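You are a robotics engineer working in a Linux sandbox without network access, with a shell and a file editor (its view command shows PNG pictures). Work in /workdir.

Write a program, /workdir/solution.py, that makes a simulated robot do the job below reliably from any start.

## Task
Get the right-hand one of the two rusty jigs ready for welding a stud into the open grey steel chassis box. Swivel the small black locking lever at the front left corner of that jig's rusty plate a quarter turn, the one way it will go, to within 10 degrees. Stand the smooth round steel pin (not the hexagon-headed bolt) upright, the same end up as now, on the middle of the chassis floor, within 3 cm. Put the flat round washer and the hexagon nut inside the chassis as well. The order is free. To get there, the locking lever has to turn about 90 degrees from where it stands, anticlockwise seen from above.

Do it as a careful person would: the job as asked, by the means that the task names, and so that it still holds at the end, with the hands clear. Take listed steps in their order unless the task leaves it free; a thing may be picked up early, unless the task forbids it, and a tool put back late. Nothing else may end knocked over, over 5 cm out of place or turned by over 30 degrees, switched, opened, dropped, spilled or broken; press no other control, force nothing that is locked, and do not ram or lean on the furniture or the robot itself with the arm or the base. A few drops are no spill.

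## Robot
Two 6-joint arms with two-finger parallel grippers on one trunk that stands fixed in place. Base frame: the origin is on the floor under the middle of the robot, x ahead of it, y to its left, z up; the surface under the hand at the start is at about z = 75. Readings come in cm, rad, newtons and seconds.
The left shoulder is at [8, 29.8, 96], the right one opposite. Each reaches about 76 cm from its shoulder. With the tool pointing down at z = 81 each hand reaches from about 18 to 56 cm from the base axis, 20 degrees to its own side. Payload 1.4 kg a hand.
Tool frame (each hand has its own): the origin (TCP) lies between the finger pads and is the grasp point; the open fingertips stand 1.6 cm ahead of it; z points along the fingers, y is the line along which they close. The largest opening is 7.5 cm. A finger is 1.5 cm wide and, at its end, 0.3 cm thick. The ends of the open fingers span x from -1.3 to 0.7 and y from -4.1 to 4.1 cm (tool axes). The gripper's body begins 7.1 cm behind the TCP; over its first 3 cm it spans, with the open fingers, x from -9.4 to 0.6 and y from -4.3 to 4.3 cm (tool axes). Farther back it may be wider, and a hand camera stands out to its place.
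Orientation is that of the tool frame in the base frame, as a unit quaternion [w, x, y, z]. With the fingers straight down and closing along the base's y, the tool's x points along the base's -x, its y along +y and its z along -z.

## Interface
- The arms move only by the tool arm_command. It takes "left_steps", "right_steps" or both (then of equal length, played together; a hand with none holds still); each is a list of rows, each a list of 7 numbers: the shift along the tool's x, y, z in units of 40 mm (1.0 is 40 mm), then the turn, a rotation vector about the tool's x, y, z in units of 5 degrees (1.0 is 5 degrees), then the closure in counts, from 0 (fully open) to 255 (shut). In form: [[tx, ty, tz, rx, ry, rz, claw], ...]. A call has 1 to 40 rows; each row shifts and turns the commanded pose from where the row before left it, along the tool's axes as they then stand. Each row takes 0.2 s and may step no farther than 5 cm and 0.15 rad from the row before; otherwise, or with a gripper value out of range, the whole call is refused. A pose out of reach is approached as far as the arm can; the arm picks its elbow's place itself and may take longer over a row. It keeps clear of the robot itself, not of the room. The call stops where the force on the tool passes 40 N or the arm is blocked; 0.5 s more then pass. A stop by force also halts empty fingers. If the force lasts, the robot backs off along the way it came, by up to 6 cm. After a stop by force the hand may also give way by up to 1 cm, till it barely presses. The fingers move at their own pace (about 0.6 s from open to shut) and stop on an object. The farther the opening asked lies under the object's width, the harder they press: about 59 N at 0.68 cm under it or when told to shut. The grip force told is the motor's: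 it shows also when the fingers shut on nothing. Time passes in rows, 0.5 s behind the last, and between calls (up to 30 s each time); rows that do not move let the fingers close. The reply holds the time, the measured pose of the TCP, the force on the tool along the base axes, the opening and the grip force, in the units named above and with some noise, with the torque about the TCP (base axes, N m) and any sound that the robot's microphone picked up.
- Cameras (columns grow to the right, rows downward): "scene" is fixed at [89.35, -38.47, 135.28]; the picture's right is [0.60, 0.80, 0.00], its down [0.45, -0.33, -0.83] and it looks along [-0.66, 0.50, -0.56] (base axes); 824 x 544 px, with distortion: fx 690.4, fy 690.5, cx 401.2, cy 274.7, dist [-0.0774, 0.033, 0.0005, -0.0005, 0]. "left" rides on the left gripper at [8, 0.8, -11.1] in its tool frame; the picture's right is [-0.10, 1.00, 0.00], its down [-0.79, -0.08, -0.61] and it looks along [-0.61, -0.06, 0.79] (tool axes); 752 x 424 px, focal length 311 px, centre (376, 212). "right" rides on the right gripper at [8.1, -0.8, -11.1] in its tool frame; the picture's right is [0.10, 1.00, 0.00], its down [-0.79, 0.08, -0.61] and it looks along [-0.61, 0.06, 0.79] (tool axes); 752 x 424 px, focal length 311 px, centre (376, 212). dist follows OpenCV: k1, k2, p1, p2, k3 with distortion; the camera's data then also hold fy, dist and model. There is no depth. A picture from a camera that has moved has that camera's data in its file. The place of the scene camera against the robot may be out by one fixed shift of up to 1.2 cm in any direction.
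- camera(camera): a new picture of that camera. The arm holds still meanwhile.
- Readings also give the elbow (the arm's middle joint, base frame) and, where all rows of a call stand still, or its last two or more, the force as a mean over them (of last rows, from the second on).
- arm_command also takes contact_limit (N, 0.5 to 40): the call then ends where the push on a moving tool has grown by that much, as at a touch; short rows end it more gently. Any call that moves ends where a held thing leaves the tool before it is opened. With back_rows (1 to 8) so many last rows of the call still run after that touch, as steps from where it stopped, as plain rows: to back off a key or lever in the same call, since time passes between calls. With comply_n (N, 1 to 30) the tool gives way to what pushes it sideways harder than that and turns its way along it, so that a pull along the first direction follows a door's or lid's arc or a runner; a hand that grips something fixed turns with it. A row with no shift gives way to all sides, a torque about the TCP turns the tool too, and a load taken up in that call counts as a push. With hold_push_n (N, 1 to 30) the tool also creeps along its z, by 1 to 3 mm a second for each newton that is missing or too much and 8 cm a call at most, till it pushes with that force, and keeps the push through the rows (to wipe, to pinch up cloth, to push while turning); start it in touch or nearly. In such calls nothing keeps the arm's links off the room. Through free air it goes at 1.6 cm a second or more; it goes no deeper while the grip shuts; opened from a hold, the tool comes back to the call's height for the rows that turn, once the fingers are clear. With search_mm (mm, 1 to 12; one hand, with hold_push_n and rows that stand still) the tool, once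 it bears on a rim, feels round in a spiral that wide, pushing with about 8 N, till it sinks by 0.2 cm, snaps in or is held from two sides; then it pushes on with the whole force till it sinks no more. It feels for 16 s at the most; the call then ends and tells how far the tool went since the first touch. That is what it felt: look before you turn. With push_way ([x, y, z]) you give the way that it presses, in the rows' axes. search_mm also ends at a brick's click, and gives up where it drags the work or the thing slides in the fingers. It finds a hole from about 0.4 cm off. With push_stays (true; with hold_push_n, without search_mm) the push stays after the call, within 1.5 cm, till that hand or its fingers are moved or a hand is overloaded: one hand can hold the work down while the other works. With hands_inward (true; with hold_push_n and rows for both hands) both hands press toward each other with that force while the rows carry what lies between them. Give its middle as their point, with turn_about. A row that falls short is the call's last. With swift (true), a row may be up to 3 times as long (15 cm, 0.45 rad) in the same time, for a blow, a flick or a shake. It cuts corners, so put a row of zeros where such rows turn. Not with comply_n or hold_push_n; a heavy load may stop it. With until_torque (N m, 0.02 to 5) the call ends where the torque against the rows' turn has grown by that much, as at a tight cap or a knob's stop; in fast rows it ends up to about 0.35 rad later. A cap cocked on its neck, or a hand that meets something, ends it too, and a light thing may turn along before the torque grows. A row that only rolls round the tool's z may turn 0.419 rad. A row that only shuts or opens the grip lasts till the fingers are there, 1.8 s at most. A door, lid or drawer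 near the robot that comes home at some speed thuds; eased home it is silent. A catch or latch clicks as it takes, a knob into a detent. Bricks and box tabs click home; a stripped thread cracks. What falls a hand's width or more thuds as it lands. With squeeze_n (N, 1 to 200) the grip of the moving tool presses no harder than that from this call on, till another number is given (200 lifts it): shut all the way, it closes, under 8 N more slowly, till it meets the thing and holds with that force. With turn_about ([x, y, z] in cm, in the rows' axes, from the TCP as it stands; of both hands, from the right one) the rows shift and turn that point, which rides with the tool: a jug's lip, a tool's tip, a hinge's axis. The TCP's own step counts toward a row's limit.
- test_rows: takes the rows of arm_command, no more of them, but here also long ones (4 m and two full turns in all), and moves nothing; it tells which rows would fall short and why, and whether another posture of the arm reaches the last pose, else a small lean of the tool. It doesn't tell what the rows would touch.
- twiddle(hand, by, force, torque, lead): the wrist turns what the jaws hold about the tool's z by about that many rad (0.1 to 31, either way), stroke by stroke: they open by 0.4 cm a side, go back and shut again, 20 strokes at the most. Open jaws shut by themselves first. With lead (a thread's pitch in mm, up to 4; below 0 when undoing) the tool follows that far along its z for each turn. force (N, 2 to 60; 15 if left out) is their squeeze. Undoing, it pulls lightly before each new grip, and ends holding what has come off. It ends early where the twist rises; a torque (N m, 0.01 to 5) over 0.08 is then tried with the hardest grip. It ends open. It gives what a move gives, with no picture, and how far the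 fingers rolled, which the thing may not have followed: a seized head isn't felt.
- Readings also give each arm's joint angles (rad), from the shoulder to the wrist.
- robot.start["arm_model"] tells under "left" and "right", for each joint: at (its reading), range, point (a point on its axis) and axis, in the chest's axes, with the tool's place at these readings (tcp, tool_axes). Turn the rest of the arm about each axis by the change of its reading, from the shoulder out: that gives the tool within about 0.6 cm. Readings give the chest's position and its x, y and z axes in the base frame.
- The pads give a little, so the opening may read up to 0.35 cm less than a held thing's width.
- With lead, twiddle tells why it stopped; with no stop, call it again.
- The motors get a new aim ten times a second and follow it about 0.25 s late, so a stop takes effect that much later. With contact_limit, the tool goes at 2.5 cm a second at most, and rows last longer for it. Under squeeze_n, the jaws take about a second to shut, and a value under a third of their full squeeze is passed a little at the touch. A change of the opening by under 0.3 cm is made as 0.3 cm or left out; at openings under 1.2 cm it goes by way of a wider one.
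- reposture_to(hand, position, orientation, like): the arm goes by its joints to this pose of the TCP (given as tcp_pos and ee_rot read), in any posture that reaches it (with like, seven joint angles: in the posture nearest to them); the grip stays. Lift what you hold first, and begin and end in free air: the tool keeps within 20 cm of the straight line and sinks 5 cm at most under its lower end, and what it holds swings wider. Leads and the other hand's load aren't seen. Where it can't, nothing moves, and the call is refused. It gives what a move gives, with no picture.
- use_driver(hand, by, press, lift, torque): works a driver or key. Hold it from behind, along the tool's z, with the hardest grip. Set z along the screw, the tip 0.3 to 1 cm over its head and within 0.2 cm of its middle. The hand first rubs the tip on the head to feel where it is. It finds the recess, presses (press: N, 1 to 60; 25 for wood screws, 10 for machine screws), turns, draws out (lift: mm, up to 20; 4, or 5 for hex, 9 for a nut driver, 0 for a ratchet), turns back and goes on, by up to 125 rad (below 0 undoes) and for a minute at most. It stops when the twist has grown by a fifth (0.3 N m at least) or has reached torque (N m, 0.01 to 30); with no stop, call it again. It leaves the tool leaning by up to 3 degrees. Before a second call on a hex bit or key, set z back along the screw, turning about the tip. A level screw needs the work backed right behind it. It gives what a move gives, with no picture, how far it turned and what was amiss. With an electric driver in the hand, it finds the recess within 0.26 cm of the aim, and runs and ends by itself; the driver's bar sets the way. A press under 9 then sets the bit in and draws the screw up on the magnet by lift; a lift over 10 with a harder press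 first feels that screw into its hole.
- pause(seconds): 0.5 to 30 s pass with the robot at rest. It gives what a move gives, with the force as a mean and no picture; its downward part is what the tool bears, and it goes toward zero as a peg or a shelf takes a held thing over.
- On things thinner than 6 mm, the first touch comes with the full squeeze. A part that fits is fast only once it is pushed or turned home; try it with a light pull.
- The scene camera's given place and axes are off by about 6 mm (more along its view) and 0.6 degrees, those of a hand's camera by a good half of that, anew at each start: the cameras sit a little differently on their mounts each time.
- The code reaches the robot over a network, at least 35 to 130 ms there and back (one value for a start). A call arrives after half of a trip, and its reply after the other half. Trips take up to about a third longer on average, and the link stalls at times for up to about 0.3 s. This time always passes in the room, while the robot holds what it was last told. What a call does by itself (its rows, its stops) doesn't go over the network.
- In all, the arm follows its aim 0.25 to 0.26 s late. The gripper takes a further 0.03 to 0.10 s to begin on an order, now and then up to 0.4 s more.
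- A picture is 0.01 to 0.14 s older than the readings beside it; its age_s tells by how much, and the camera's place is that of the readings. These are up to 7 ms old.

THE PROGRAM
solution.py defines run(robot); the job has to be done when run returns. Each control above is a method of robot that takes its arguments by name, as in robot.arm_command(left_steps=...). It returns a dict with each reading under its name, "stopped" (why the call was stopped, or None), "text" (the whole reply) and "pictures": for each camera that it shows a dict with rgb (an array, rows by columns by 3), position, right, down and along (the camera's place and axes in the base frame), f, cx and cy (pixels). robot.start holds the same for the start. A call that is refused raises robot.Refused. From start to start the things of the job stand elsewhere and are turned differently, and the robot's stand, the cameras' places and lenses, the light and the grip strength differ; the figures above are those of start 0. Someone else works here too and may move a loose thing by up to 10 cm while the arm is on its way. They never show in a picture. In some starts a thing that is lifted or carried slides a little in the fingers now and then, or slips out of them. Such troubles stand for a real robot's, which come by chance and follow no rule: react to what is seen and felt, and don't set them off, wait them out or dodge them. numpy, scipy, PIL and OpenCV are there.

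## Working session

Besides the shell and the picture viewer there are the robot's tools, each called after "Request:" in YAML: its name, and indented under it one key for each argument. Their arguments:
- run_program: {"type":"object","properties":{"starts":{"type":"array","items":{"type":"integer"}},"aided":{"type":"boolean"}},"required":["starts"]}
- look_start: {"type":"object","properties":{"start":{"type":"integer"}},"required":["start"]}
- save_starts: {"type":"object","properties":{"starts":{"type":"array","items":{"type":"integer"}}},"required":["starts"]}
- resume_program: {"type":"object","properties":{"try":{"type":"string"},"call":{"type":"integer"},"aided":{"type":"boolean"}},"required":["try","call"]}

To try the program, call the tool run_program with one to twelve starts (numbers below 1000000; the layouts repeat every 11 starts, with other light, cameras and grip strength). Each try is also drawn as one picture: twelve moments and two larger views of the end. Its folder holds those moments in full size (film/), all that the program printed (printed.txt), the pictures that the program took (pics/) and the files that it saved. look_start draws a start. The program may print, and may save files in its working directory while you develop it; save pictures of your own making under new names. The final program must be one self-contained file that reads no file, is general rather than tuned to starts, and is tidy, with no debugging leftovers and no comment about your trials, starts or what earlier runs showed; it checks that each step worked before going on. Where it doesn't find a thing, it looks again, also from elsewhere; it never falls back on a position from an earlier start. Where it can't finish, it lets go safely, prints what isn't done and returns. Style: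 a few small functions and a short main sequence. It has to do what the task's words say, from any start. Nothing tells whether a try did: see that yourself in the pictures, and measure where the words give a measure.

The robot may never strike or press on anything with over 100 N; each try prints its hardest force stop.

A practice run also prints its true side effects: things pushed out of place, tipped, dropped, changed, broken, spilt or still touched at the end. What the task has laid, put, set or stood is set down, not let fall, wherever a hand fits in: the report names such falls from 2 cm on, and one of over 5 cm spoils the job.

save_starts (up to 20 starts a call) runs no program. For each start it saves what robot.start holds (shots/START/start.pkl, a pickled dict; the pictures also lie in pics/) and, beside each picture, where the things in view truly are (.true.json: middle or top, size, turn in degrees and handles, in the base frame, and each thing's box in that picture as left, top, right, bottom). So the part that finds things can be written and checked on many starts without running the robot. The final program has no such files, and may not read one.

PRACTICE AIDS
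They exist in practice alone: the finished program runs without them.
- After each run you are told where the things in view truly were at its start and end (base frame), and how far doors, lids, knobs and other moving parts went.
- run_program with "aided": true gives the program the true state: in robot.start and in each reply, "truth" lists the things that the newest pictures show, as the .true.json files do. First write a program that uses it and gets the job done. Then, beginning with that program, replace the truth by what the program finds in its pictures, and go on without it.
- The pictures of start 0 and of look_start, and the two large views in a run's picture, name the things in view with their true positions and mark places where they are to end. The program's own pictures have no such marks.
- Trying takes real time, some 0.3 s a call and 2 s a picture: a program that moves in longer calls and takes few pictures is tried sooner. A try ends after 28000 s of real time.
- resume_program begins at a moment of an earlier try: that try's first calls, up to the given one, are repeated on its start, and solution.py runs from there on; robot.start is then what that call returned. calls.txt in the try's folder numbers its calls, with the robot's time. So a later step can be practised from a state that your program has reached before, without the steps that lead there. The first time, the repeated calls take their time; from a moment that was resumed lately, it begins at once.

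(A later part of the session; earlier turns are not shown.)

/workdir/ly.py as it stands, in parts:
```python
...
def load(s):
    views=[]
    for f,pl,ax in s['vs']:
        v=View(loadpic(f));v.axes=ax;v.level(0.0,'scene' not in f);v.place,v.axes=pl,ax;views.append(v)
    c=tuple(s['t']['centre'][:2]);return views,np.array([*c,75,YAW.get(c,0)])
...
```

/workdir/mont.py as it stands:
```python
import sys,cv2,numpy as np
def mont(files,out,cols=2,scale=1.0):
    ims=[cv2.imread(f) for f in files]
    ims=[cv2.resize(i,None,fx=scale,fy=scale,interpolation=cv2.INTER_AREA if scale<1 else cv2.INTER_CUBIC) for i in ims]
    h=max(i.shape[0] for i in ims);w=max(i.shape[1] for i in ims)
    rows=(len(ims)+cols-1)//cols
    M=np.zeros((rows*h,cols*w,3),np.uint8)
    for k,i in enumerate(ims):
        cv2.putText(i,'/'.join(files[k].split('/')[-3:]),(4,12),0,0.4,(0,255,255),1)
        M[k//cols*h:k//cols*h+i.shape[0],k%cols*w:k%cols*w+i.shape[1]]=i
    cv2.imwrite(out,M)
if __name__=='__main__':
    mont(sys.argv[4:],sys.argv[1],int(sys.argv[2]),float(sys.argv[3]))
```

Request:
run_program:
  starts: [300,301,302,303,304,305,306,307,308,309,310,315]

```text
start 300: the program ran to its end; ended at 736 s after 340 calls; force stops 0; side effects: none; picture: runs/050_start300/film.png
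truly, at the start (base frame, cm): locking lever middle [34.8, 8.1, 82.6], turned to 0.0 degrees (shut 0.0, open 90.0); stop pin middle [32.1, -5.0, 77.9], turned 115.0 degrees; steel chassis middle [49.5, -6.5, 84.6], turned -90.0 degrees; washer middle [27.1, 23.1, 75.1], turned -127.0 degrees; nut middle [27.5, 10.7, 75.4], turned 34.0 degrees; start box lead middle [26.5, -36.0, 74.4]; right swing clamp arm middle [47.6, -27.4, 90.5], turned to 0.0 degrees (shut 0.0, open 90.0); right swing clamp rod middle [51.6, -27.4, 87.3], slid to 0.0 (shut 0.0, open 1.2); bolt middle [28.0, -11.8, 75.9], turned -90.0 degrees; air tube offcut middle [44.2, -43.8, 75.3], turned -90.0 degrees; left swing clamp arm middle [48.5, 15.0, 91.7], turned to 0.0 degrees (shut 0.0, open 90.0); left swing clamp rod middle [46.2, 15.0, 87.5], slid to 0.0 (shut 0.0, open 3.0); steel strip middle [55.4, -41.7, 75.1], turned -72.0 degrees; red start button middle [51.1, -54.2, 82.8], slid to -0.0 (shut 0.0, open 0.4); start button box middle [50.4, -53.5, 78.9], turned -48.0 degrees; earth lead middle [25.9, -0.9, 67.6]
truly, at the end (base frame, cm): locking lever middle [34.0, 7.3, 82.6], turned to 90.0 degrees (shut 0.0, open 90.0); stop pin middle [49.5, -6.4, 83.1], turned 152.0 degrees; steel chassis middle [49.5, -6.5, 84.6], turned -90.0 degrees; washer middle [47.0, 4.6, 80.3], turned -103.0 degrees; nut middle [47.0, -13.5, 80.6], turned -60.0 degrees; start box lead middle [26.5, -36.0, 74.4]; right swing clamp arm middle [47.6, -27.4, 90.5], turned to 0.0 degrees (shut 0.0, open 90.0); bolt middle [28.0, -11.8, 75.9], turned -90.0 degrees; left swing clamp rod middle [46.2, 15.0, 87.5], slid to 0.0 (shut 0.0, open 3.0); left swing clamp arm middle [48.5, 15.0, 91.7], turned to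 0.0 degrees (shut 0.0, open 90.0); right swing clamp rod middle [51.6, -27.4, 87.3], slid to 0.0 (shut 0.0, open 1.2); pedal lead middle [25.6, 33.9, 66.1]; air tube offcut middle [44.2, -43.8, 75.3], turned -90.0 degrees; red start button middle [51.1, -54.2, 82.8], slid to -0.0 (shut 0.0, open 0.4); earth lead middle [25.9, -0.9, 67.6]; steel strip middle [55.4, -41.7, 75.1], turned -72.0 degrees
truly, parts that move: locking lever turns from 0 (shut) to 90 (open) degrees: 0 at the start, 0 to 90 on the way, 90 at the end; right swing clamp arm turns from 0 (shut) to 90 (open) degrees: 0 at the start, 0 to 0 on the way, 0 at the end; right swing clamp rod slides from 0 (shut) to 12 (open) mm: 0 at the start, 0 to 0 on the way, 0 at the end; left swing clamp arm turns from 0 (shut) to 90 (open) degrees: 0 at the start, 0 to 0 on the way, 0 at the end; left swing clamp rod slides from 0 (shut) to 30 (open) mm: 0 at the start, 0 to 0 on the way, 0 at the end; red start button slides from 0 (shut) to 4 (open) mm: -0 at the start, -0 to -0 on the way, -0 at the end; rear jig near clamp arm turns from 0 (shut) to 90 (open) degrees: 0 at the start, 0 to 0 on the way, 0 at the end; rear jig near clamp rod slides from 0 (shut) to 25 (open) mm: 0 at the start, 0 to 0 on the way, 0 at the end
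the nut is no longer where it was
The jig is ready.

start 301: the program ran to its end; ended at 692 s after 306 calls; force stops 0; side effects: none; picture: runs/050_start301/film.png
truly, at the start (base frame, cm): locking lever middle [34.8, 8.1, 82.6], turned to 0.0 degrees (shut 0.0, open 90.0); stop pin middle [31.5, -17.1, 77.9], turned -53.0 degrees; steel chassis middle [49.5, -6.5, 84.6], turned -90.0 degrees; washer middle [29.3, 18.9, 75.1], turned -90.0 degrees; nut middle [25.2, 14.7, 75.4], turned 57.0 degrees; start box lead middle [26.5, -36.0, 74.4]; left swing clamp rod middle [46.2, 15.0, 87.5], slid to 0.0 (shut 0.0, open 3.0); right swing clamp arm middle [47.6, -27.4, 90.5], turned to 0.0 degrees (shut 0.0, open 90.0); left swing clamp arm middle [48.5, 15.0, 91.7], turned to 0.0 degrees (shut 0.0, open 90.0); bolt middle [28.0, -14.5, 75.9], turned -90.0 degrees; right swing clamp rod middle [51.6, -27.4, 87.3], slid to 0.0 (shut 0.0, open 1.2); rear jig near clamp rod middle [52.9, 47.1, 88.3], slid to 0.0 (shut 0.0, open 2.5); foot switch middle [33.6, 49.6, 79.3], turned -90.0 degrees; air tube offcut middle [44.2, -43.8, 75.3], turned -90.0 degrees; rear jig near clamp arm middle [52.9, 49.4, 92.7], turned to 0.0 degrees (shut 0.0, open 90.0); pedal lead middle [25.6, 33.9, 66.1]
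truly, at the end (base frame, cm): locking lever middle [34.0, 7.3, 82.6], turned to 90.0 degrees (shut 0.0, open 90.0); stop pin middle [49.7, -6.5, 83.1], turned -29.0 degrees; steel chassis middle [49.5, -6.5, 84.6], turned -90.0 degrees; washer middle [47.0, 4.6, 80.3], turned -122.0 degrees; nut middle [47.0, 0.6, 80.6], turned 0.0 degrees; start box lead middle [26.5, -36.0, 74.4]; right swing clamp arm middle [47.6, -27.4, 90.5], turned to 0.0 degrees (shut 0.0, open 90.0); bolt middle [28.0, -14.5, 75.9], turned -90.0 degrees; foot switch middle [33.6, 49.6, 79.3], turned -90.0 degrees; left swing clamp rod middle [46.2, 15.0, 87.5], slid to 0.0 (shut 0.0, open 3.0); left swing clamp arm middle [48.5, 15.0, 91.7], turned to 0.0 degrees (shut 0.0, open 90.0); pedal lead middle [25.6, 33.9, 66.1]; right swing clamp rod middle [51.6, -27.4, 87.3], slid to 0.0 (shut 0.0, open 1.2); air tube offcut middle [44.2, -43.8, 75.3], turned -90.0 degrees; rear jig near clamp rod middle [52.9, 47.1, 88.3], slid to 0.0 (shut 0.0, open 2.5); rear jig near clamp arm middle [52.9, 49.4, 92.7], turned to 0.0 degrees (shut 0.0, open 90.0)
truly, parts that move: locking lever turns from 0 (shut) to 90 (open) degrees: 0 at the start, 0 to 90 on the way, 90 at the end; left swing clamp rod slides from 0 (shut) to 30 (open) mm: 0 at the start, 0 to 0 on the way, 0 at the end; right swing clamp arm turns from 0 (shut) to 90 (open) degrees: 0 at the start, 0 to 0 on the way, 0 at the end; left swing clamp arm turns from 0 (shut) to 90 (open) degrees: 0 at the start, 0 to 0 on the way, 0 at the end; right swing clamp rod slides from 0 (shut) to 12 (open) mm: 0 at the start, 0 to 0 on the way, 0 at the end; rear jig near clamp rod slides from 0 (shut) to 25 (open) mm: 0 at the start, 0 to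 0 on the way, 0 at the end; rear jig near clamp arm turns from 0 (shut) to 90 (open) degrees: 0 at the start, 0 to 0 on the way, 0 at the end; red start button slides from 0 (shut) to 4 (open) mm: -0 at the start, -0 to -0 on the way, -0 at the end
the right arm was stopped: stopped in row 4 (right hand): the held thing left the tool; the commanded pose is now the measured one
The jig is ready.

start 302: the program ran to its end; ended at 574 s after 274 calls; force stops 0; side effects: none; picture: runs/050_start302/film.png
truly, at the start (base frame, cm): locking lever middle [29.8, 3.1, 82.6], turned to 0.0 degrees (shut 0.0, open 90.0); stop pin middle [27.4, -10.0, 77.9], turned 7.0 degrees; steel chassis middle [44.5, -11.5, 84.6], turned -90.0 degrees; washer middle [26.0, 24.5, 75.1], turned -87.0 degrees; nut middle [22.6, -12.4, 75.4], turned 49.0 degrees; right swing clamp arm middle [42.6, -32.4, 90.5], turned to 0.0 degrees (shut 0.0, open 90.0); rear jig near clamp arm middle [47.9, 44.4, 92.7], turned to 0.0 degrees (shut 0.0, open 90.0); rear jig near clamp rod middle [47.9, 42.1, 88.3], slid to 0.0 (shut 0.0, open 2.5); left swing clamp arm middle [43.5, 10.0, 91.7], turned to 0.0 degrees (shut 0.0, open 90.0); left swing clamp rod middle [41.2, 10.0, 87.5], slid to 0.0 (shut 0.0, open 3.0); foot switch middle [28.6, 44.6, 79.3], turned -90.0 degrees; bolt middle [23.0, -25.9, 75.9], turned -90.0 degrees; right swing clamp rod middle [46.6, -32.4, 87.3], slid to 0.0 (shut 0.0, open 1.2); start box lead middle [21.5, -41.0, 74.4]; earth lead middle [20.9, -5.9, 67.6]; pedal lead middle [20.6, 28.9, 66.1]
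truly, at the end (base frame, cm): locking lever middle [29.0, 2.3, 82.6], turned to 90.0 degrees (shut 0.0, open 90.0); stop pin middle [44.7, -11.6, 83.1], turned 25.0 degrees; steel chassis middle [44.5, -11.5, 84.6], turned -90.0 degrees; washer middle [41.6, -4.3, 80.3], turned -14.0 degrees; nut middle [41.9, -18.6, 80.6], turned -43.0 degrees; right swing clamp arm middle [42.6, -32.4, 90.5], turned to 0.0 degrees (shut 0.0, open 90.0); bolt middle [23.0, -25.9, 75.9], turned -90.0 degrees; foot switch middle [28.6, 44.6, 79.3], turned -90.0 degrees; start box lead middle [21.5, -41.0, 74.4]; right swing clamp rod middle [46.6, -32.4, 87.3], slid to 0.0 (shut 0.0, open 1.2); left swing clamp rod middle [41.2, 10.0, 87.5], slid to 0.0 (shut 0.0, open 3.0); left swing clamp arm middle [43.5, 10.0, 91.7], turned to 0.0 degrees (shut 0.0, open 90.0); rear jig near clamp arm middle [47.9, 44.4, 92.7], turned to 0.0 degrees (shut 0.0, open 90.0); rear jig near clamp rod middle [47.9, 42.1, 88.3], slid to 0.0 (shut 0.0, open 2.5); pedal lead middle [20.6, 28.9, 66.1]; air tube offcut middle [39.1, -48.8, 75.3], turned -90.0 degrees
truly, parts that move: locking lever turns from 0 (shut) to 90 (open) degrees: 0 at the start, 0 to 90 on the way, 90 at the end; right swing clamp arm turns from 0 (shut) to 90 (open) degrees: 0 at the start, 0 to 0 on the way, 0 at the end; rear jig near clamp arm turns from 0 (shut) to 90 (open) degrees: 0 at the start, 0 to 0 on the way, 0 at the end; rear jig near clamp rod slides from 0 (shut) to 25 (open) mm: 0 at the start, 0 to 0 on the way, 0 at the end; left swing clamp arm turns from 0 (shut) to 90 (open) degrees: 0 at the start, 0 to 0 on the way, 0 at the end; left swing clamp rod slides from 0 (shut) to 30 (open) mm: 0 at the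 start, 0 to 0 on the way, 0 at the end; right swing clamp rod slides from 0 (shut) to 12 (open) mm: 0 at the start, 0 to 0 on the way, 0 at the end; red start button slides from 0 (shut) to 4 (open) mm: -0 at the start, -0 to -0 on the way, -0 at the end
The jig is ready.

start 303: the program ran to its end; ended at 597 s after 271 calls; force stops 0; side effects: none; picture: runs/050_start303/film.png
truly, at the start (base frame, cm): locking lever middle [34.8, 13.1, 82.6], turned to 0.0 degrees (shut 0.0, open 90.0); stop pin middle [28.0, 14.7, 77.9], turned 160.0 degrees; steel chassis middle [49.5, -1.5, 84.6], turned -90.0 degrees; washer middle [25.7, 28.7, 75.1], turned 54.0 degrees; nut middle [27.1, 19.8, 75.4], turned 113.0 degrees; right swing clamp arm middle [47.6, -22.4, 90.5], turned to 0.0 degrees (shut 0.0, open 90.0); right swing clamp rod middle [51.6, -22.4, 87.3], slid to 0.0 (shut 0.0, open 1.2); air tube offcut middle [44.2, -38.8, 75.3], turned -90.0 degrees; start box lead middle [26.5, -31.0, 74.4]; steel strip middle [55.4, -36.7, 75.1], turned -72.0 degrees; red start button middle [51.1, -49.2, 82.8], slid to -0.0 (shut 0.0, open 0.4); start button box middle [50.4, -48.5, 78.9], turned -48.0 degrees; left swing clamp arm middle [48.5, 20.0, 91.7], turned to 0.0 degrees (shut 0.0, open 90.0); left swing clamp rod middle [46.2, 20.0, 87.5], slid to 0.0 (shut 0.0, open 3.0); bolt middle [28.0, 1.0, 75.9], turned -90.0 degrees; hammer middle [47.8, -72.0, 76.5], turned -105.0 degrees
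truly, at the end (base frame, cm): locking lever middle [34.0, 12.3, 82.6], turned to 90.0 degrees (shut 0.0, open 90.0); stop pin middle [49.5, -1.6, 83.1], turned -150.0 degrees; steel chassis middle [49.5, -1.5, 84.6], turned -90.0 degrees; washer middle [47.1, 9.3, 80.3], turned -1.0 degrees; nut middle [47.0, 5.7, 80.6], turned -121.0 degrees; start box lead middle [26.5, -31.0, 74.4]; right swing clamp arm middle [47.6, -22.4, 90.5], turned to 0.0 degrees (shut 0.0, open 90.0); left swing clamp rod middle [46.2, 20.0, 87.5], slid to 0.0 (shut 0.0, open 3.0); left swing clamp arm middle [48.5, 20.0, 91.7], turned to 0.0 degrees (shut 0.0, open 90.0); used test coupon middle [31.2, -58.0, 116.1], turned -90.0 degrees; right swing clamp rod middle [51.6, -22.4, 87.3], slid to 0.0 (shut 0.0, open 1.2); foot switch middle [33.6, 54.6, 79.3], turned -90.0 degrees; air tube offcut middle [44.2, -38.8, 75.3], turned -90.0 degrees; pedal lead middle [25.6, 38.9, 66.1]; bolt middle [28.0, 1.0, 75.9], turned -90.0 degrees; red start button middle [51.1, -49.2, 82.8], slid to -0.0 (shut 0.0, open 0.4)
truly, parts that move: locking lever turns from 0 (shut) to 90 (open) degrees: 0 at the start, 0 to 90 on the way, 90 at the end; right swing clamp arm turns from 0 (shut) to 90 (open) degrees: 0 at the start, 0 to 0 on the way, 0 at the end; right swing clamp rod slides from 0 (shut) to 12 (open) mm: 0 at the start, 0 to 0 on the way, 0 at the end; red start button slides from 0 (shut) to 4 (open) mm: -0 at the start, -0 to -0 on the way, -0 at the end; left swing clamp arm turns from 0 (shut) to 90 (open) degrees: 0 at the start, 0 to 0 on the way, 0 at the end; left swing clamp rod slides from 0 (shut) to 30 (open) mm: 0 at the start, 0 to 0 on the way, 0 at the end; rear jig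 near clamp rod slides from 0 (shut) to 25 (open) mm: 0 at the start, 0 to 0 on the way, 0 at the end; rear jig near clamp arm turns from 0 (shut) to 90 (open) degrees: 0 at the start, 0 to 0 on the way, 0 at the end
The jig is ready.

start 304: the program ran to its end; ended at 605 s after 275 calls; force stops 0; side effects: none; picture: runs/050_start304/film.png
truly, at the start (base frame, cm): locking lever middle [34.8, 8.1, 82.6], turned to 0.0 degrees (shut 0.0, open 90.0); stop pin middle [32.6, -11.9, 77.9], turned 155.0 degrees; steel chassis middle [53.1, -4.8, 84.6], turned -72.0 degrees; washer middle [26.5, 25.2, 75.1], turned 120.0 degrees; nut middle [29.5, 5.0, 75.4], turned -33.0 degrees; start box lead middle [26.5, -36.0, 74.4]; left swing clamp rod middle [46.2, 15.0, 87.5], slid to 0.0 (shut 0.0, open 3.0); right swing clamp arm middle [47.6, -27.4, 90.5], turned to 0.0 degrees (shut 0.0, open 90.0); left swing clamp arm middle [48.5, 15.0, 91.7], turned to 0.0 degrees (shut 0.0, open 90.0); right swing clamp rod middle [51.6, -27.4, 87.3], slid to 0.0 (shut 0.0, open 1.2); rear jig near clamp rod middle [52.9, 47.1, 88.3], slid to 0.0 (shut 0.0, open 2.5); bolt middle [28.0, -13.2, 75.9], turned -90.0 degrees; foot switch middle [33.6, 49.6, 79.3], turned -90.0 degrees; air tube offcut middle [44.2, -43.8, 75.3], turned -90.0 degrees; rear jig near clamp arm middle [52.9, 49.4, 92.7], turned to 0.0 degrees (shut 0.0, open 90.0); pedal lead middle [25.6, 33.9, 66.1]
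truly, at the end (base frame, cm): locking lever middle [34.0, 7.3, 82.6], turned to 90.0 degrees (shut 0.0, open 90.0); stop pin middle [53.2, -5.0, 83.1], turned -174.0 degrees; steel chassis middle [53.1, -4.8, 84.6], turned -72.0 degrees; washer middle [47.3, 5.3, 80.3], turned 149.0 degrees; nut middle [48.3, 1.5, 80.6], turned 38.0 degrees; start box lead middle [26.5, -36.0, 74.4]; right swing clamp arm middle [47.6, -27.4, 90.5], turned to 0.0 degrees (shut 0.0, open 90.0); bolt middle [28.0, -13.2, 75.9], turned -90.0 degrees; foot switch middle [33.6, 49.6, 79.3], turned -90.0 degrees; left swing clamp rod middle [46.2, 15.0, 87.5], slid to 0.0 (shut 0.0, open 3.0); left swing clamp arm middle [48.5, 15.0, 91.7], turned to 0.0 degrees (shut 0.0, open 90.0); right swing clamp rod middle [51.6, -27.4, 87.3], slid to 0.0 (shut 0.0, open 1.2); pedal lead middle [25.6, 33.9, 66.1]; air tube offcut middle [44.2, -43.8, 75.3], turned -90.0 degrees; red start button middle [51.1, -54.2, 82.8], slid to -0.0 (shut 0.0, open 0.4); earth lead middle [25.9, -0.9, 67.6]
truly, parts that move: locking lever turns from 0 (shut) to 90 (open) degrees: 0 at the start, 0 to 90 on the way, 90 at the end; left swing clamp rod slides from 0 (shut) to 30 (open) mm: 0 at the start, 0 to 0 on the way, 0 at the end; right swing clamp arm turns from 0 (shut) to 90 (open) degrees: 0 at the start, 0 to 0 on the way, 0 at the end; left swing clamp arm turns from 0 (shut) to 90 (open) degrees: 0 at the start, 0 to 0 on the way, 0 at the end; right swing clamp rod slides from 0 (shut) to 12 (open) mm: 0 at the start, 0 to 0 on the way, 0 at the end; rear jig near clamp rod slides from 0 (shut) to 25 (open) mm: 0 at the start, 0 to 0 on the way, 0 at the end; rear jig near clamp arm turns from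 0 (shut) to 90 (open) degrees: 0 at the start, 0 to 0 on the way, 0 at the end; red start button slides from 0 (shut) to 4 (open) mm: -0 at the start, -0 to -0 on the way, -0 at the end
The jig is ready.

start 305: the program ran to its end; ended at 616 s after 278 calls; force stops 0; side effects: none; picture: runs/050_start305/film.png
truly, at the start (base frame, cm): locking lever middle [34.8, 13.1, 82.6], turned to 0.0 degrees (shut 0.0, open 90.0); stop pin middle [29.5, 19.5, 77.9], turned 22.0 degrees; steel chassis middle [49.5, -1.5, 84.6], turned -90.0 degrees; washer middle [37.8, 33.7, 75.1], turned 135.0 degrees; nut middle [25.7, 23.9, 75.4], turned 82.0 degrees; right swing clamp arm middle [47.6, -22.4, 90.5], turned to 0.0 degrees (shut 0.0, open 90.0); right swing clamp rod middle [51.6, -22.4, 87.3], slid to 0.0 (shut 0.0, open 1.2); air tube offcut middle [44.2, -38.8, 75.3], turned -90.0 degrees; start box lead middle [26.5, -31.0, 74.4]; steel strip middle [55.4, -36.7, 75.1], turned -72.0 degrees; red start button middle [51.1, -49.2, 82.8], slid to -0.0 (shut 0.0, open 0.4); start button box middle [50.4, -48.5, 78.9], turned -48.0 degrees; left swing clamp arm middle [48.5, 20.0, 91.7], turned to 0.0 degrees (shut 0.0, open 90.0); left swing clamp rod middle [46.2, 20.0, 87.5], slid to 0.0 (shut 0.0, open 3.0); bolt middle [28.0, -2.9, 75.9], turned -90.0 degrees; hammer middle [47.8, -72.0, 76.5], turned -105.0 degrees
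truly, at the end (base frame, cm): locking lever middle [34.0, 12.3, 82.6], turned to 90.0 degrees (shut 0.0, open 90.0); stop pin middle [49.8, -1.3, 83.1], turned 85.0 degrees; steel chassis middle [49.5, -1.5, 84.6], turned -90.0 degrees; washer middle [47.0, 9.9, 80.3], turned 84.0 degrees; nut middle [47.0, 5.7, 80.6], turned -180.0 degrees; start box lead middle [26.5, -31.0, 74.4]; left swing clamp rod middle [46.2, 20.0, 87.5], slid to 0.0 (shut 0.0, open 3.0); right swing clamp arm middle [47.6, -22.4, 90.5], turned to 0.0 degrees (shut 0.0, open 90.0); left swing clamp arm middle [48.5, 20.0, 91.7], turned to 0.0 degrees (shut 0.0, open 90.0); right swing clamp rod middle [51.6, -22.4, 87.3], slid to 0.0 (shut 0.0, open 1.2); foot switch middle [33.6, 54.6, 79.3], turned -90.0 degrees; pedal lead middle [25.6, 38.9, 66.1]; air tube offcut middle [44.2, -38.8, 75.3], turned -90.0 degrees; bolt middle [28.0, -2.9, 75.9], turned -90.0 degrees; red start button middle [51.1, -49.2, 82.8], slid to -0.0 (shut 0.0, open 0.4); earth lead middle [25.9, 4.1, 67.6]
truly, parts that move: locking lever turns from 0 (shut) to 90 (open) degrees: 0 at the start, 0 to 90 on the way, 90 at the end; right swing clamp arm turns from 0 (shut) to 90 (open) degrees: 0 at the start, 0 to 0 on the way, 0 at the end; right swing clamp rod slides from 0 (shut) to 12 (open) mm: 0 at the start, 0 to 0 on the way, 0 at the end; red start button slides from 0 (shut) to 4 (open) mm: -0 at the start, -0 to -0 on the way, -0 at the end; left swing clamp arm turns from 0 (shut) to 90 (open) degrees: 0 at the start, 0 to 0 on the way, 0 at the end; left swing clamp rod slides from 0 (shut) to 30 (open) mm: 0 at the start, 0 to 0 on the way, 0 at the end; rear jig near clamp rod slides from 0 (shut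) to 25 (open) mm: 0 at the start, 0 to 0 on the way, 0 at the end; rear jig near clamp arm turns from 0 (shut) to 90 (open) degrees: 0 at the start, 0 to 0 on the way, 0 at the end
The jig is ready.

start 306: the simulator could not run this start; take another

start 307: the program ran to its end; ended at 585 s after 272 calls; force stops 0; side effects: none; picture: runs/050_start307/film.png
truly, at the start (base frame, cm): locking lever middle [29.8, 8.1, 82.6], turned to 0.0 degrees (shut 0.0, open 90.0); stop pin middle [24.4, 3.7, 77.9], turned 47.0 degrees; steel chassis middle [44.5, -6.5, 84.6], turned -90.0 degrees; washer middle [24.5, 29.1, 75.1], turned -157.0 degrees; nut middle [22.8, 14.9, 75.4], turned -169.0 degrees; right swing clamp arm middle [42.6, -27.4, 90.5], turned to 0.0 degrees (shut 0.0, open 90.0); right swing clamp rod middle [46.6, -27.4, 87.3], slid to 0.0 (shut 0.0, open 1.2); start box lead middle [21.5, -36.0, 74.4]; left swing clamp arm middle [43.5, 15.0, 91.7], turned to 0.0 degrees (shut 0.0, open 90.0); air tube offcut middle [39.2, -43.8, 75.3], turned -90.0 degrees; left swing clamp rod middle [41.2, 15.0, 87.5], slid to 0.0 (shut 0.0, open 3.0); steel strip middle [50.4, -41.7, 75.1], turned -72.0 degrees; bolt middle [23.0, -6.6, 75.9], turned -90.0 degrees; red start button middle [46.1, -54.2, 82.8], slid to -0.0 (shut 0.0, open 0.4); start button box middle [45.4, -53.5, 78.9], turned -48.0 degrees; earth lead middle [20.9, -0.9, 67.6]
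truly, at the end (base frame, cm): locking lever middle [29.0, 7.3, 82.6], turned to 90.0 degrees (shut 0.0, open 90.0); stop pin middle [44.8, -6.6, 83.1], turned -30.0 degrees; steel chassis middle [44.5, -6.5, 84.6], turned -90.0 degrees; washer middle [42.0, 4.5, 80.3], turned -127.0 degrees; nut middle [42.0, 0.4, 80.6], turned -77.0 degrees; right swing clamp arm middle [42.6, -27.4, 90.5], turned to 0.0 degrees (shut 0.0, open 90.0); start box lead middle [21.5, -36.0, 74.4]; left swing clamp rod middle [41.2, 15.0, 87.5], slid to 0.0 (shut 0.0, open 3.0); left swing clamp arm middle [43.5, 15.0, 91.7], turned to 0.0 degrees (shut 0.0, open 90.0); right swing clamp rod middle [46.6, -27.4, 87.3], slid to 0.0 (shut 0.0, open 1.2); foot switch middle [28.6, 49.6, 79.3], turned -90.0 degrees; bolt middle [23.0, -6.6, 75.9], turned -90.0 degrees; pedal lead middle [20.6, 33.9, 66.1]; air tube offcut middle [39.2, -43.8, 75.3], turned -90.0 degrees; rear jig near clamp rod middle [47.9, 47.1, 88.3], slid to 0.0 (shut 0.0, open 2.5); rear jig near clamp arm middle [47.9, 49.4, 92.7], turned to 0.0 degrees (shut 0.0, open 90.0)
truly, parts that move: locking lever turns from 0 (shut) to 90 (open) degrees: 0 at the start, 0 to 90 on the way, 90 at the end; right swing clamp arm turns from 0 (shut) to 90 (open) degrees: 0 at the start, 0 to 0 on the way, 0 at the end; right swing clamp rod slides from 0 (shut) to 12 (open) mm: 0 at the start, 0 to 0 on the way, 0 at the end; left swing clamp arm turns from 0 (shut) to 90 (open) degrees: 0 at the start, 0 to 0 on the way, 0 at the end; left swing clamp rod slides from 0 (shut) to 30 (open) mm: 0 at the start, 0 to 0 on the way, 0 at the end; red start button slides from 0 (shut) to 4 (open) mm: -0 at the start, -0 to -0 on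 the way, -0 at the end; rear jig near clamp rod slides from 0 (shut) to 25 (open) mm: 0 at the start, 0 to 0 on the way, 0 at the end; rear jig near clamp arm turns from 0 (shut) to 90 (open) degrees: 0 at the start, 0 to 0 on the way, 0 at the end
The jig is ready.

start 308: the program ran to its end; ended at 636 s after 279 calls; force stops 0; side effects: none; picture: runs/050_start308/film.png
truly, at the start (base frame, cm): locking lever middle [34.8, 13.1, 82.6], turned to 0.0 degrees (shut 0.0, open 90.0); stop pin middle [29.0, 9.2, 77.9], turned 123.0 degrees; steel chassis middle [49.5, -1.5, 84.6], turned -90.0 degrees; washer middle [28.9, 35.1, 75.1], turned -120.0 degrees; nut middle [26.5, 21.3, 75.4], turned 113.0 degrees; right swing clamp arm middle [47.6, -22.4, 90.5], turned to 0.0 degrees (shut 0.0, open 90.0); right swing clamp rod middle [51.6, -22.4, 87.3], slid to 0.0 (shut 0.0, open 1.2); air tube offcut middle [44.2, -38.8, 75.3], turned -90.0 degrees; start box lead middle [26.5, -31.0, 74.4]; steel strip middle [55.4, -36.7, 75.1], turned -72.0 degrees; red start button middle [51.1, -49.2, 82.8], slid to -0.0 (shut 0.0, open 0.4); left swing clamp arm middle [48.5, 20.0, 91.7], turned to 0.0 degrees (shut 0.0, open 90.0); left swing clamp rod middle [46.2, 20.0, 87.5], slid to 0.0 (shut 0.0, open 3.0); start button box middle [50.4, -48.5, 78.9], turned -48.0 degrees; bolt middle [28.0, -6.2, 75.9], turned -90.0 degrees; foot switch middle [33.6, 54.6, 79.3], turned -90.0 degrees
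truly, at the end (base frame, cm): locking lever middle [34.0, 12.3, 82.6], turned to 90.0 degrees (shut 0.0, open 90.0); stop pin middle [50.0, -2.0, 83.1], turned 144.0 degrees; steel chassis middle [49.5, -1.5, 84.6], turned -90.0 degrees; washer middle [47.0, 9.3, 80.3], turned -43.0 degrees; nut middle [46.9, 5.3, 80.6], turned 170.0 degrees; start box lead middle [26.5, -31.0, 74.4]; right swing clamp arm middle [47.6, -22.4, 90.5], turned to 0.0 degrees (shut 0.0, open 90.0); left swing clamp rod middle [46.2, 20.0, 87.5], slid to 0.0 (shut 0.0, open 3.0); left swing clamp arm middle [48.5, 20.0, 91.7], turned to 0.0 degrees (shut 0.0, open 90.0); bolt middle [28.0, -6.2, 75.9], turned -90.0 degrees; right swing clamp rod middle [51.6, -22.4, 87.3], slid to 0.0 (shut 0.0, open 1.2); foot switch middle [33.6, 54.6, 79.3], turned -90.0 degrees; pedal lead middle [25.6, 38.9, 66.1]; air tube offcut middle [44.2, -38.8, 75.3], turned -90.0 degrees; rear jig near clamp rod middle [52.9, 52.1, 88.3], slid to 0.0 (shut 0.0, open 2.5); rear jig near clamp arm middle [52.9, 54.4, 92.7], turned to 0.0 degrees (shut 0.0, open 90.0)
truly, parts that move: locking lever turns from 0 (shut) to 90 (open) degrees: 0 at the start, 0 to 90 on the way, 90 at the end; right swing clamp arm turns from 0 (shut) to 90 (open) degrees: 0 at the start, 0 to 0 on the way, 0 at the end; right swing clamp rod slides from 0 (shut) to 12 (open) mm: 0 at the start, 0 to 0 on the way, 0 at the end; red start button slides from 0 (shut) to 4 (open) mm: -0 at the start, -0 to -0 on the way, -0 at the end; left swing clamp arm turns from 0 (shut) to 90 (open) degrees: 0 at the start, 0 to 0 on the way, 0 at the end; left swing clamp rod slides from 0 (shut) to 30 (open) mm: 0 at the start, 0 to 0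 on the way, 0 at the end; rear jig near clamp rod slides from 0 (shut) to 25 (open) mm: 0 at the start, 0 to 0 on the way, 0 at the end; rear jig near clamp arm turns from 0 (shut) to 90 (open) degrees: 0 at the start, 0 to 0 on the way, 0 at the end
The jig is ready.

start 309: the program ran to its end; ended at 589 s after 272 calls; force stops 0; side effects: none; picture: runs/050_start309/film.png
truly, at the start (base frame, cm): locking lever middle [34.8, 8.1, 82.6], turned to 0.0 degrees (shut 0.0, open 90.0); stop pin middle [31.2, -4.1, 77.9], turned 66.0 degrees; steel chassis middle [49.5, -6.5, 84.6], turned -90.0 degrees; washer middle [33.5, 27.6, 75.1], turned 77.0 degrees; nut middle [26.0, -12.8, 75.4], turned -55.0 degrees; start box lead middle [26.5, -36.0, 74.4]; left swing clamp rod middle [46.2, 15.0, 87.5], slid to 0.0 (shut 0.0, open 3.0); bolt middle [28.0, -19.3, 75.9], turned -90.0 degrees; right swing clamp arm middle [47.6, -27.4, 90.5], turned to 0.0 degrees (shut 0.0, open 90.0); left swing clamp arm middle [48.5, 15.0, 91.7], turned to 0.0 degrees (shut 0.0, open 90.0); right swing clamp rod middle [51.6, -27.4, 87.3], slid to 0.0 (shut 0.0, open 1.2); rear jig near clamp rod middle [52.9, 47.1, 88.3], slid to 0.0 (shut 0.0, open 2.5); foot switch middle [33.6, 49.6, 79.3], turned -90.0 degrees; air tube offcut middle [44.2, -43.8, 75.3], turned -90.0 degrees; rear jig near clamp arm middle [52.9, 49.4, 92.7], turned to 0.0 degrees (shut 0.0, open 90.0); pedal lead middle [25.6, 33.9, 66.1]
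truly, at the end (base frame, cm): locking lever middle [34.0, 7.3, 82.6], turned to 90.0 degrees (shut 0.0, open 90.0); stop pin middle [50.0, -6.0, 83.1], turned 88.0 degrees; steel chassis middle [49.5, -6.5, 84.6], turned -90.0 degrees; washer middle [46.9, 0.6, 80.3], turned -24.0 degrees; nut middle [47.3, -13.6, 80.6], turned -120.0 degrees; start box lead middle [26.5, -36.0, 74.4]; bolt middle [28.0, -19.3, 75.9], turned -90.0 degrees; right swing clamp arm middle [47.6, -27.4, 90.5], turned to 0.0 degrees (shut 0.0, open 90.0); foot switch middle [33.6, 49.6, 79.3], turned -90.0 degrees; left swing clamp rod middle [46.2, 15.0, 87.5], slid to 0.0 (shut 0.0, open 3.0); left swing clamp arm middle [48.5, 15.0, 91.7], turned to 0.0 degrees (shut 0.0, open 90.0); right swing clamp rod middle [51.6, -27.4, 87.3], slid to 0.0 (shut 0.0, open 1.2); pedal lead middle [25.6, 33.9, 66.1]; air tube offcut middle [44.2, -43.8, 75.3], turned -90.0 degrees; rear jig near clamp arm middle [52.9, 49.4, 92.7], turned to 0.0 degrees (shut 0.0, open 90.0); rear jig near clamp rod middle [52.9, 47.1, 88.3], slid to 0.0 (shut 0.0, open 2.5)
truly, parts that move: locking lever turns from 0 (shut) to 90 (open) degrees: 0 at the start, 0 to 90 on the way, 90 at the end; left swing clamp rod slides from 0 (shut) to 30 (open) mm: 0 at the start, 0 to 0 on the way, 0 at the end; right swing clamp arm turns from 0 (shut) to 90 (open) degrees: 0 at the start, 0 to 0 on the way, 0 at the end; left swing clamp arm turns from 0 (shut) to 90 (open) degrees: 0 at the start, 0 to 0 on the way, 0 at the end; right swing clamp rod slides from 0 (shut) to 12 (open) mm: 0 at the start, 0 to 0 on the way, 0 at the end; rear jig near clamp rod slides from 0 (shut) to 25 (open) mm: 0 at the start, 0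 to 0 on the way, 0 at the end; rear jig near clamp arm turns from 0 (shut) to 90 (open) degrees: 0 at the start, 0 to 0 on the way, 0 at the end; red start button slides from 0 (shut) to 4 (open) mm: -0 at the start, -0 to -0 on the way, -0 at the end
The jig is ready.

start 310: the program ran to its end; ended at 1197 s after 513 calls; force stops 0; side effects: none; picture: runs/050_start310/film.png
truly, at the start (base frame, cm): locking lever middle [34.8, 13.1, 82.6], turned to 0.0 degrees (shut 0.0, open 90.0); stop pin middle [28.5, -8.9, 77.9], turned -62.0 degrees; steel chassis middle [49.5, -1.5, 84.6], turned -90.0 degrees; washer middle [39.1, 31.0, 75.1], turned 103.0 degrees; nut middle [27.4, -2.9, 75.4], turned 147.0 degrees; right swing clamp arm middle [47.6, -22.4, 90.5], turned to 0.0 degrees (shut 0.0, open 90.0); right swing clamp rod middle [51.6, -22.4, 87.3], slid to 0.0 (shut 0.0, open 1.2); air tube offcut middle [44.2, -38.8, 75.3], turned -90.0 degrees; start box lead middle [26.5, -31.0, 74.4]; steel strip middle [55.4, -36.7, 75.1], turned -72.0 degrees; bolt middle [28.0, -15.7, 75.9], turned -90.0 degrees; red start button middle [51.1, -49.2, 82.8], slid to -0.0 (shut 0.0, open 0.4); start button box middle [50.4, -48.5, 78.9], turned -48.0 degrees; foot switch middle [33.6, 54.6, 79.3], turned -90.0 degrees; rear jig near clamp arm middle [52.9, 54.4, 92.7], turned to 0.0 degrees (shut 0.0, open 90.0); rear jig near clamp rod middle [52.9, 52.1, 88.3], slid to 0.0 (shut 0.0, open 2.5)
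truly, at the end (base frame, cm): locking lever middle [34.0, 12.3, 82.6], turned to 90.0 degrees (shut 0.0, open 90.0); stop pin middle [50.2, -2.0, 83.1], turned -155.0 degrees; steel chassis middle [49.5, -1.5, 84.6], turned -90.0 degrees; washer middle [47.0, 5.7, 80.3], turned 9.0 degrees; nut middle [47.0, -8.6, 80.6], turned 55.0 degrees; start box lead middle [26.5, -31.0, 74.4]; bolt middle [28.0, -15.7, 75.9], turned -90.0 degrees; left swing clamp rod middle [46.2, 20.0, 87.5], slid to 0.0 (shut 0.0, open 3.0); right swing clamp arm middle [47.6, -22.4, 90.5], turned to 0.0 degrees (shut 0.0, open 90.0); left swing clamp arm middle [48.5, 20.0, 91.7], turned to 0.0 degrees (shut 0.0, open 90.0); used test coupon middle [31.2, -58.0, 116.1], turned -90.0 degrees; foot switch middle [33.6, 54.6, 79.3], turned -90.0 degrees; right swing clamp rod middle [51.6, -22.4, 87.3], slid to 0.0 (shut 0.0, open 1.2); pedal lead middle [25.6, 38.9, 66.1]; air tube offcut middle [44.2, -38.8, 75.3], turned -90.0 degrees; copper offcut middle [6.9, -60.2, 116.2], turned -88.0 degrees
truly, parts that move: locking lever turns from 0 (shut) to 90 (open) degrees: 0 at the start, 0 to 90 on the way, 90 at the end; right swing clamp arm turns from 0 (shut) to 90 (open) degrees: 0 at the start, 0 to 0 on the way, 0 at the end; right swing clamp rod slides from 0 (shut) to 12 (open) mm: 0 at the start, 0 to 0 on the way, 0 at the end; red start button slides from 0 (shut) to 4 (open) mm: -0 at the start, -0 to -0 on the way, -0 at the end; rear jig near clamp arm turns from 0 (shut) to 90 (open) degrees: 0 at the start, 0 to 0 on the way, 0 at the end; rear jig near clamp rod slides from 0 (shut) to 25 (open) mm: 0 at the start, 0 to 0 on the way, 0 at the end; left swing clamp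 rod slides from 0 (shut) to 30 (open) mm: 0 at the start, 0 to 0 on the way, 0 at the end; left swing clamp arm turns from 0 (shut) to 90 (open) degrees: 0 at the start, 0 to 0 on the way, 0 at the end
the right arm was stopped: stopped in row 5 (right hand): the held thing left the tool; the commanded pose is now the measured one
the nut is no longer where it was
The jig is ready.

start 315: the program ran to its end; ended at 629 s after 266 calls; force stops 0; side effects: none; picture: runs/050_start315/film.png
truly, at the start (base frame, cm): locking lever middle [34.8, 8.1, 82.6], turned to 0.0 degrees (shut 0.0, open 90.0); stop pin middle [32.6, -11.9, 77.9], turned 155.0 degrees; steel chassis middle [53.1, -4.8, 84.6], turned -72.0 degrees; washer middle [26.5, 25.2, 75.1], turned 120.0 degrees; nut middle [29.5, 5.0, 75.4], turned -33.0 degrees; start box lead middle [26.5, -36.0, 74.4]; left swing clamp rod middle [46.2, 15.0, 87.5], slid to 0.0 (shut 0.0, open 3.0); right swing clamp arm middle [47.6, -27.4, 90.5], turned to 0.0 degrees (shut 0.0, open 90.0); left swing clamp arm middle [48.5, 15.0, 91.7], turned to 0.0 degrees (shut 0.0, open 90.0); right swing clamp rod middle [51.6, -27.4, 87.3], slid to 0.0 (shut 0.0, open 1.2); bolt middle [28.0, -13.2, 75.9], turned -90.0 degrees; rear jig near clamp rod middle [52.9, 47.1, 88.3], slid to 0.0 (shut 0.0, open 2.5); foot switch middle [33.6, 49.6, 79.3], turned -90.0 degrees; air tube offcut middle [44.2, -43.8, 75.3], turned -90.0 degrees; rear jig near clamp arm middle [52.9, 49.4, 92.7], turned to 0.0 degrees (shut 0.0, open 90.0); pedal lead middle [25.6, 33.9, 66.1]
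truly, at the end (base frame, cm): locking lever middle [34.0, 7.3, 82.6], turned to 90.0 degrees (shut 0.0, open 90.0); stop pin middle [53.2, -4.9, 83.1], turned -175.0 degrees; steel chassis middle [53.1, -4.8, 84.6], turned -72.0 degrees; washer middle [47.2, 4.9, 80.3], turned -171.0 degrees; nut middle [53.2, -12.3, 80.6], turned -99.0 degrees; start box lead middle [26.5, -36.0, 74.4]; right swing clamp arm middle [47.6, -27.4, 90.5], turned to 0.0 degrees (shut 0.0, open 90.0); bolt middle [28.0, -13.2, 75.9], turned -90.0 degrees; foot switch middle [33.6, 49.6, 79.3], turned -90.0 degrees; left swing clamp rod middle [46.2, 15.0, 87.5], slid to 0.0 (shut 0.0, open 3.0); left swing clamp arm middle [48.5, 15.0, 91.7], turned to 0.0 degrees (shut 0.0, open 90.0); right swing clamp rod middle [51.6, -27.4, 87.3], slid to 0.0 (shut 0.0, open 1.2); pedal lead middle [25.6, 33.9, 66.1]; air tube offcut middle [44.2, -43.8, 75.3], turned -90.0 degrees; used test coupon middle [31.2, -63.0, 116.1], turned -90.0 degrees; rear jig near clamp arm middle [52.9, 49.4, 92.7], turned to 0.0 degrees (shut 0.0, open 90.0)
truly, parts that move: locking lever turns from 0 (shut) to 90 (open) degrees: 0 at the start, 0 to 90 on the way, 90 at the end; left swing clamp rod slides from 0 (shut) to 30 (open) mm: 0 at the start, 0 to 0 on the way, 0 at the end; right swing clamp arm turns from 0 (shut) to 90 (open) degrees: 0 at the start, 0 to 0 on the way, 0 at the end; left swing clamp arm turns from 0 (shut) to 90 (open) degrees: 0 at the start, 0 to 0 on the way, 0 at the end; right swing clamp rod slides from 0 (shut) to 12 (open) mm: 0 at the start, 0 to 0 on the way, 0 at the end; rear jig near clamp rod slides from 0 (shut) to 25 (open) mm: 0 at the start, 0 to 0 on the way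, 0 at the end; rear jig near clamp arm turns from 0 (shut) to 90 (open) degrees: 0 at the start, 0 to 0 on the way, 0 at the end; red start button slides from 0 (shut) to 4 (open) mm: -0 at the start, -0 to -0 on the way, -0 at the end
The jig is ready.
```

```bash
cd /workdir; cmp solution.py solution_v4.py && echo same; python3 - <<'E'
import glob,json,cv2,numpy as np
pins={'050_start300':(49.5,-6.4),'050_start301':(49.7,-6.5),'050_start302':(44.7,-11.6),'050_start303':(49.5,-1.6),'050_start304':(53.2,-5),'050_start305':(49.8,-1.3),'050_start307':(44.8,-6.6),'050_start308':(50,-2),'050_start309':(50,-6),'050_start310':(50.2,-2),'050_start315':(53.2,-4.9),'049_start260':(53,-4.9),'049_start233':(49.8,-1.2)}
M=np.zeros((3*280,5*280,3),np.uint8)
for k,(r,p) in enumerate(pins.items()):
    f=sorted(glob.glob(f'runs/{r}/pics/*_scene.png'),key=lambda f:int(f.split('/')[-1].split('_')[0]))[-1]
    c=json.load(open(f[:-3]+'json'));c=c if 'position' in c else c['camera']
    d=np.r_[p,83.1]-c['position'];z=d@c['along'];F=c.get('f',c.get('fx'))
    u,v=c['cx']+F*(d@c['right'])/z,c['cy']+F*(d@c['down'])/z
    im=cv2.resize(cv2.getRectSubPix(cv2.imread(f),(110,110),(float(u),float(v))),(280,280),interpolation=cv2.INTER_CUBIC)
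    cv2.putText(im,r[-3:],(5,20),0,0.7,(0,255,255),2);M[k//5*280:k//5*280+280,k%5*280:k%5*280+280]=im
cv2.imwrite('v/pins.png',M)
from mont import mont
fs=[]
for r in ('050_start301','050_start310'):
    fs+=sorted(glob.glob(f'runs/{r}/pics/*_scene.png'),key=lambda f:int(f.split('/')[-1].split('_')[0]))[:4]
mont(fs,'v/m.png',4,0.58)
E
```

```text
same
```

View /workdir/v/pins.png

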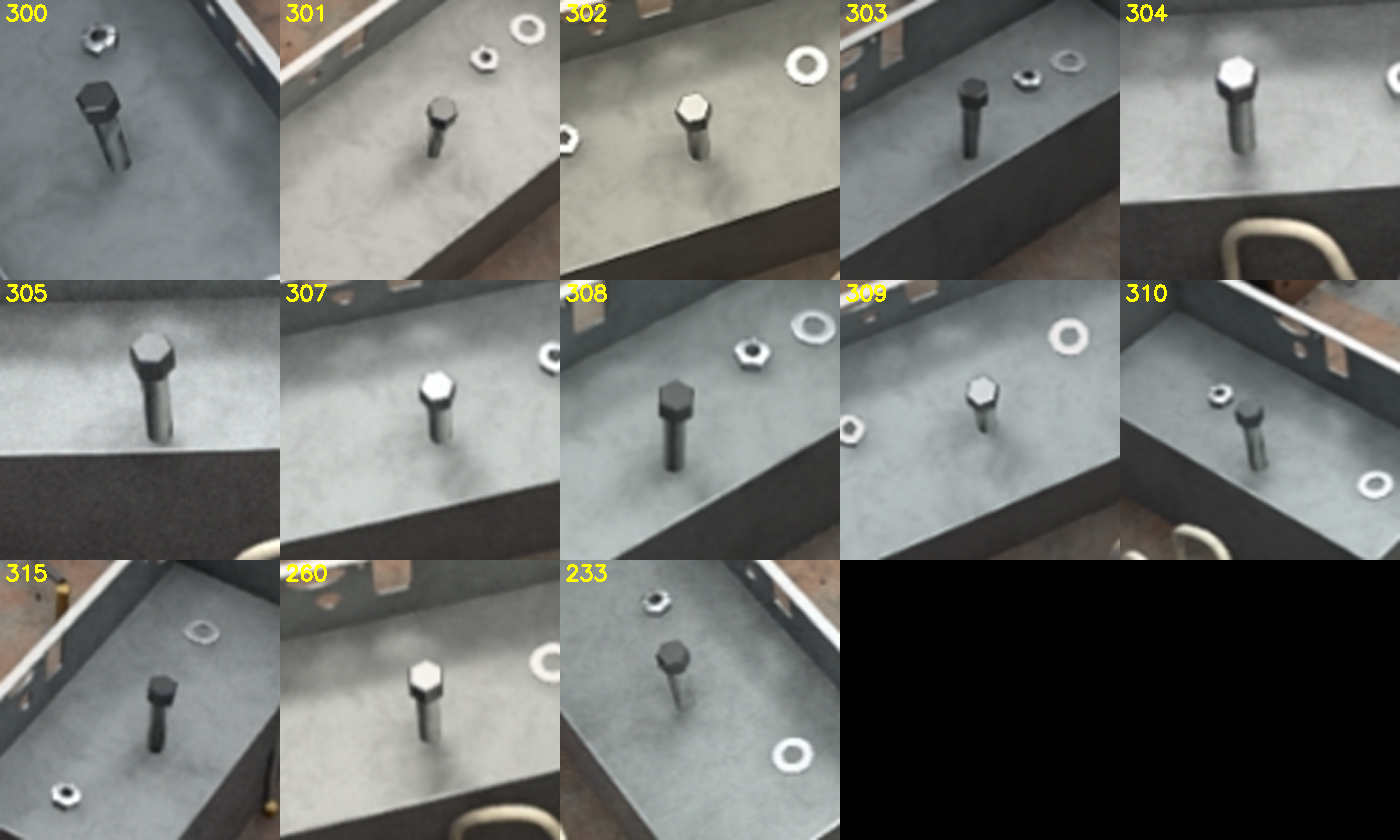

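View /workdir/v/m.png

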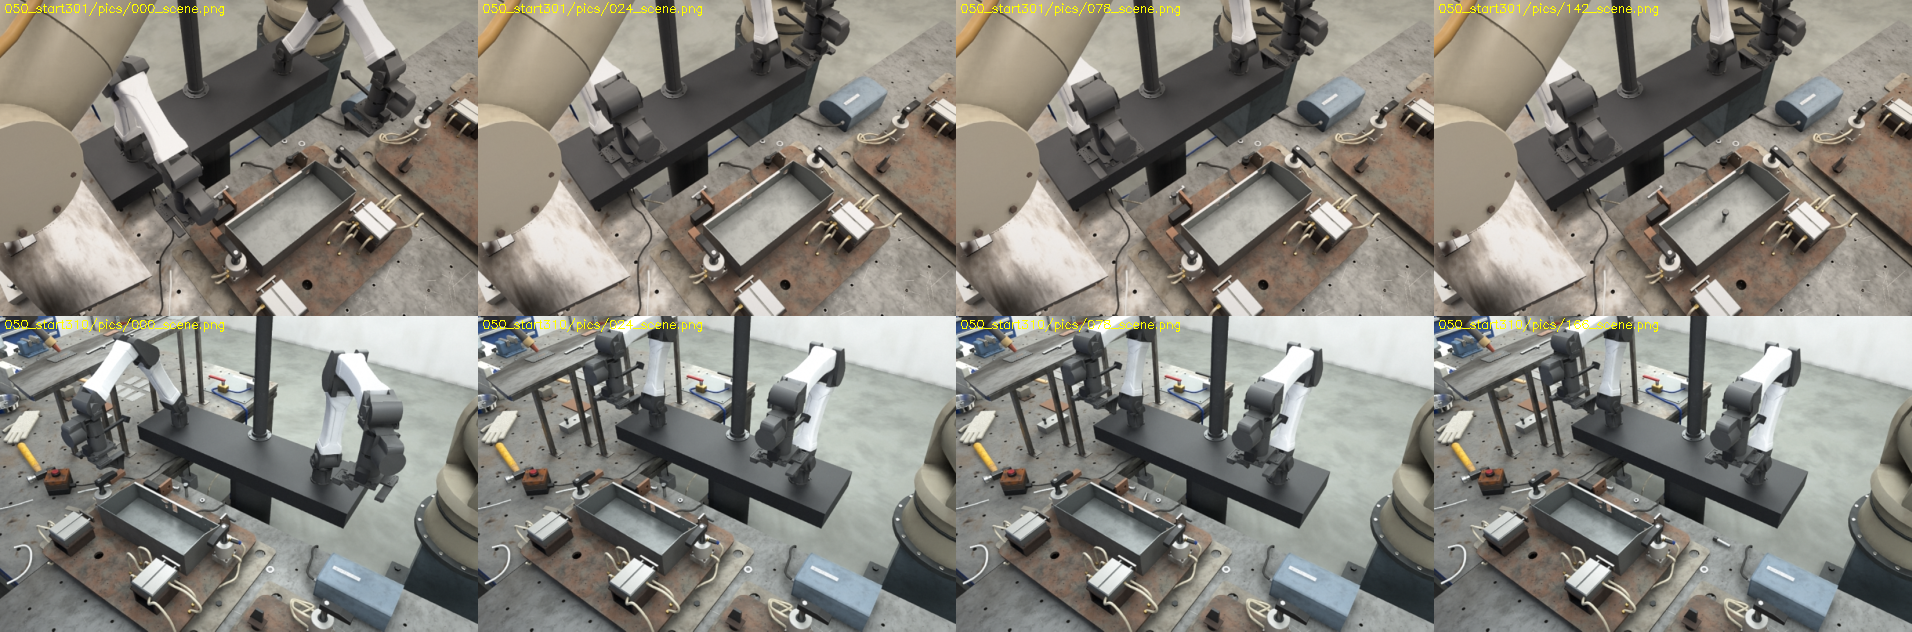

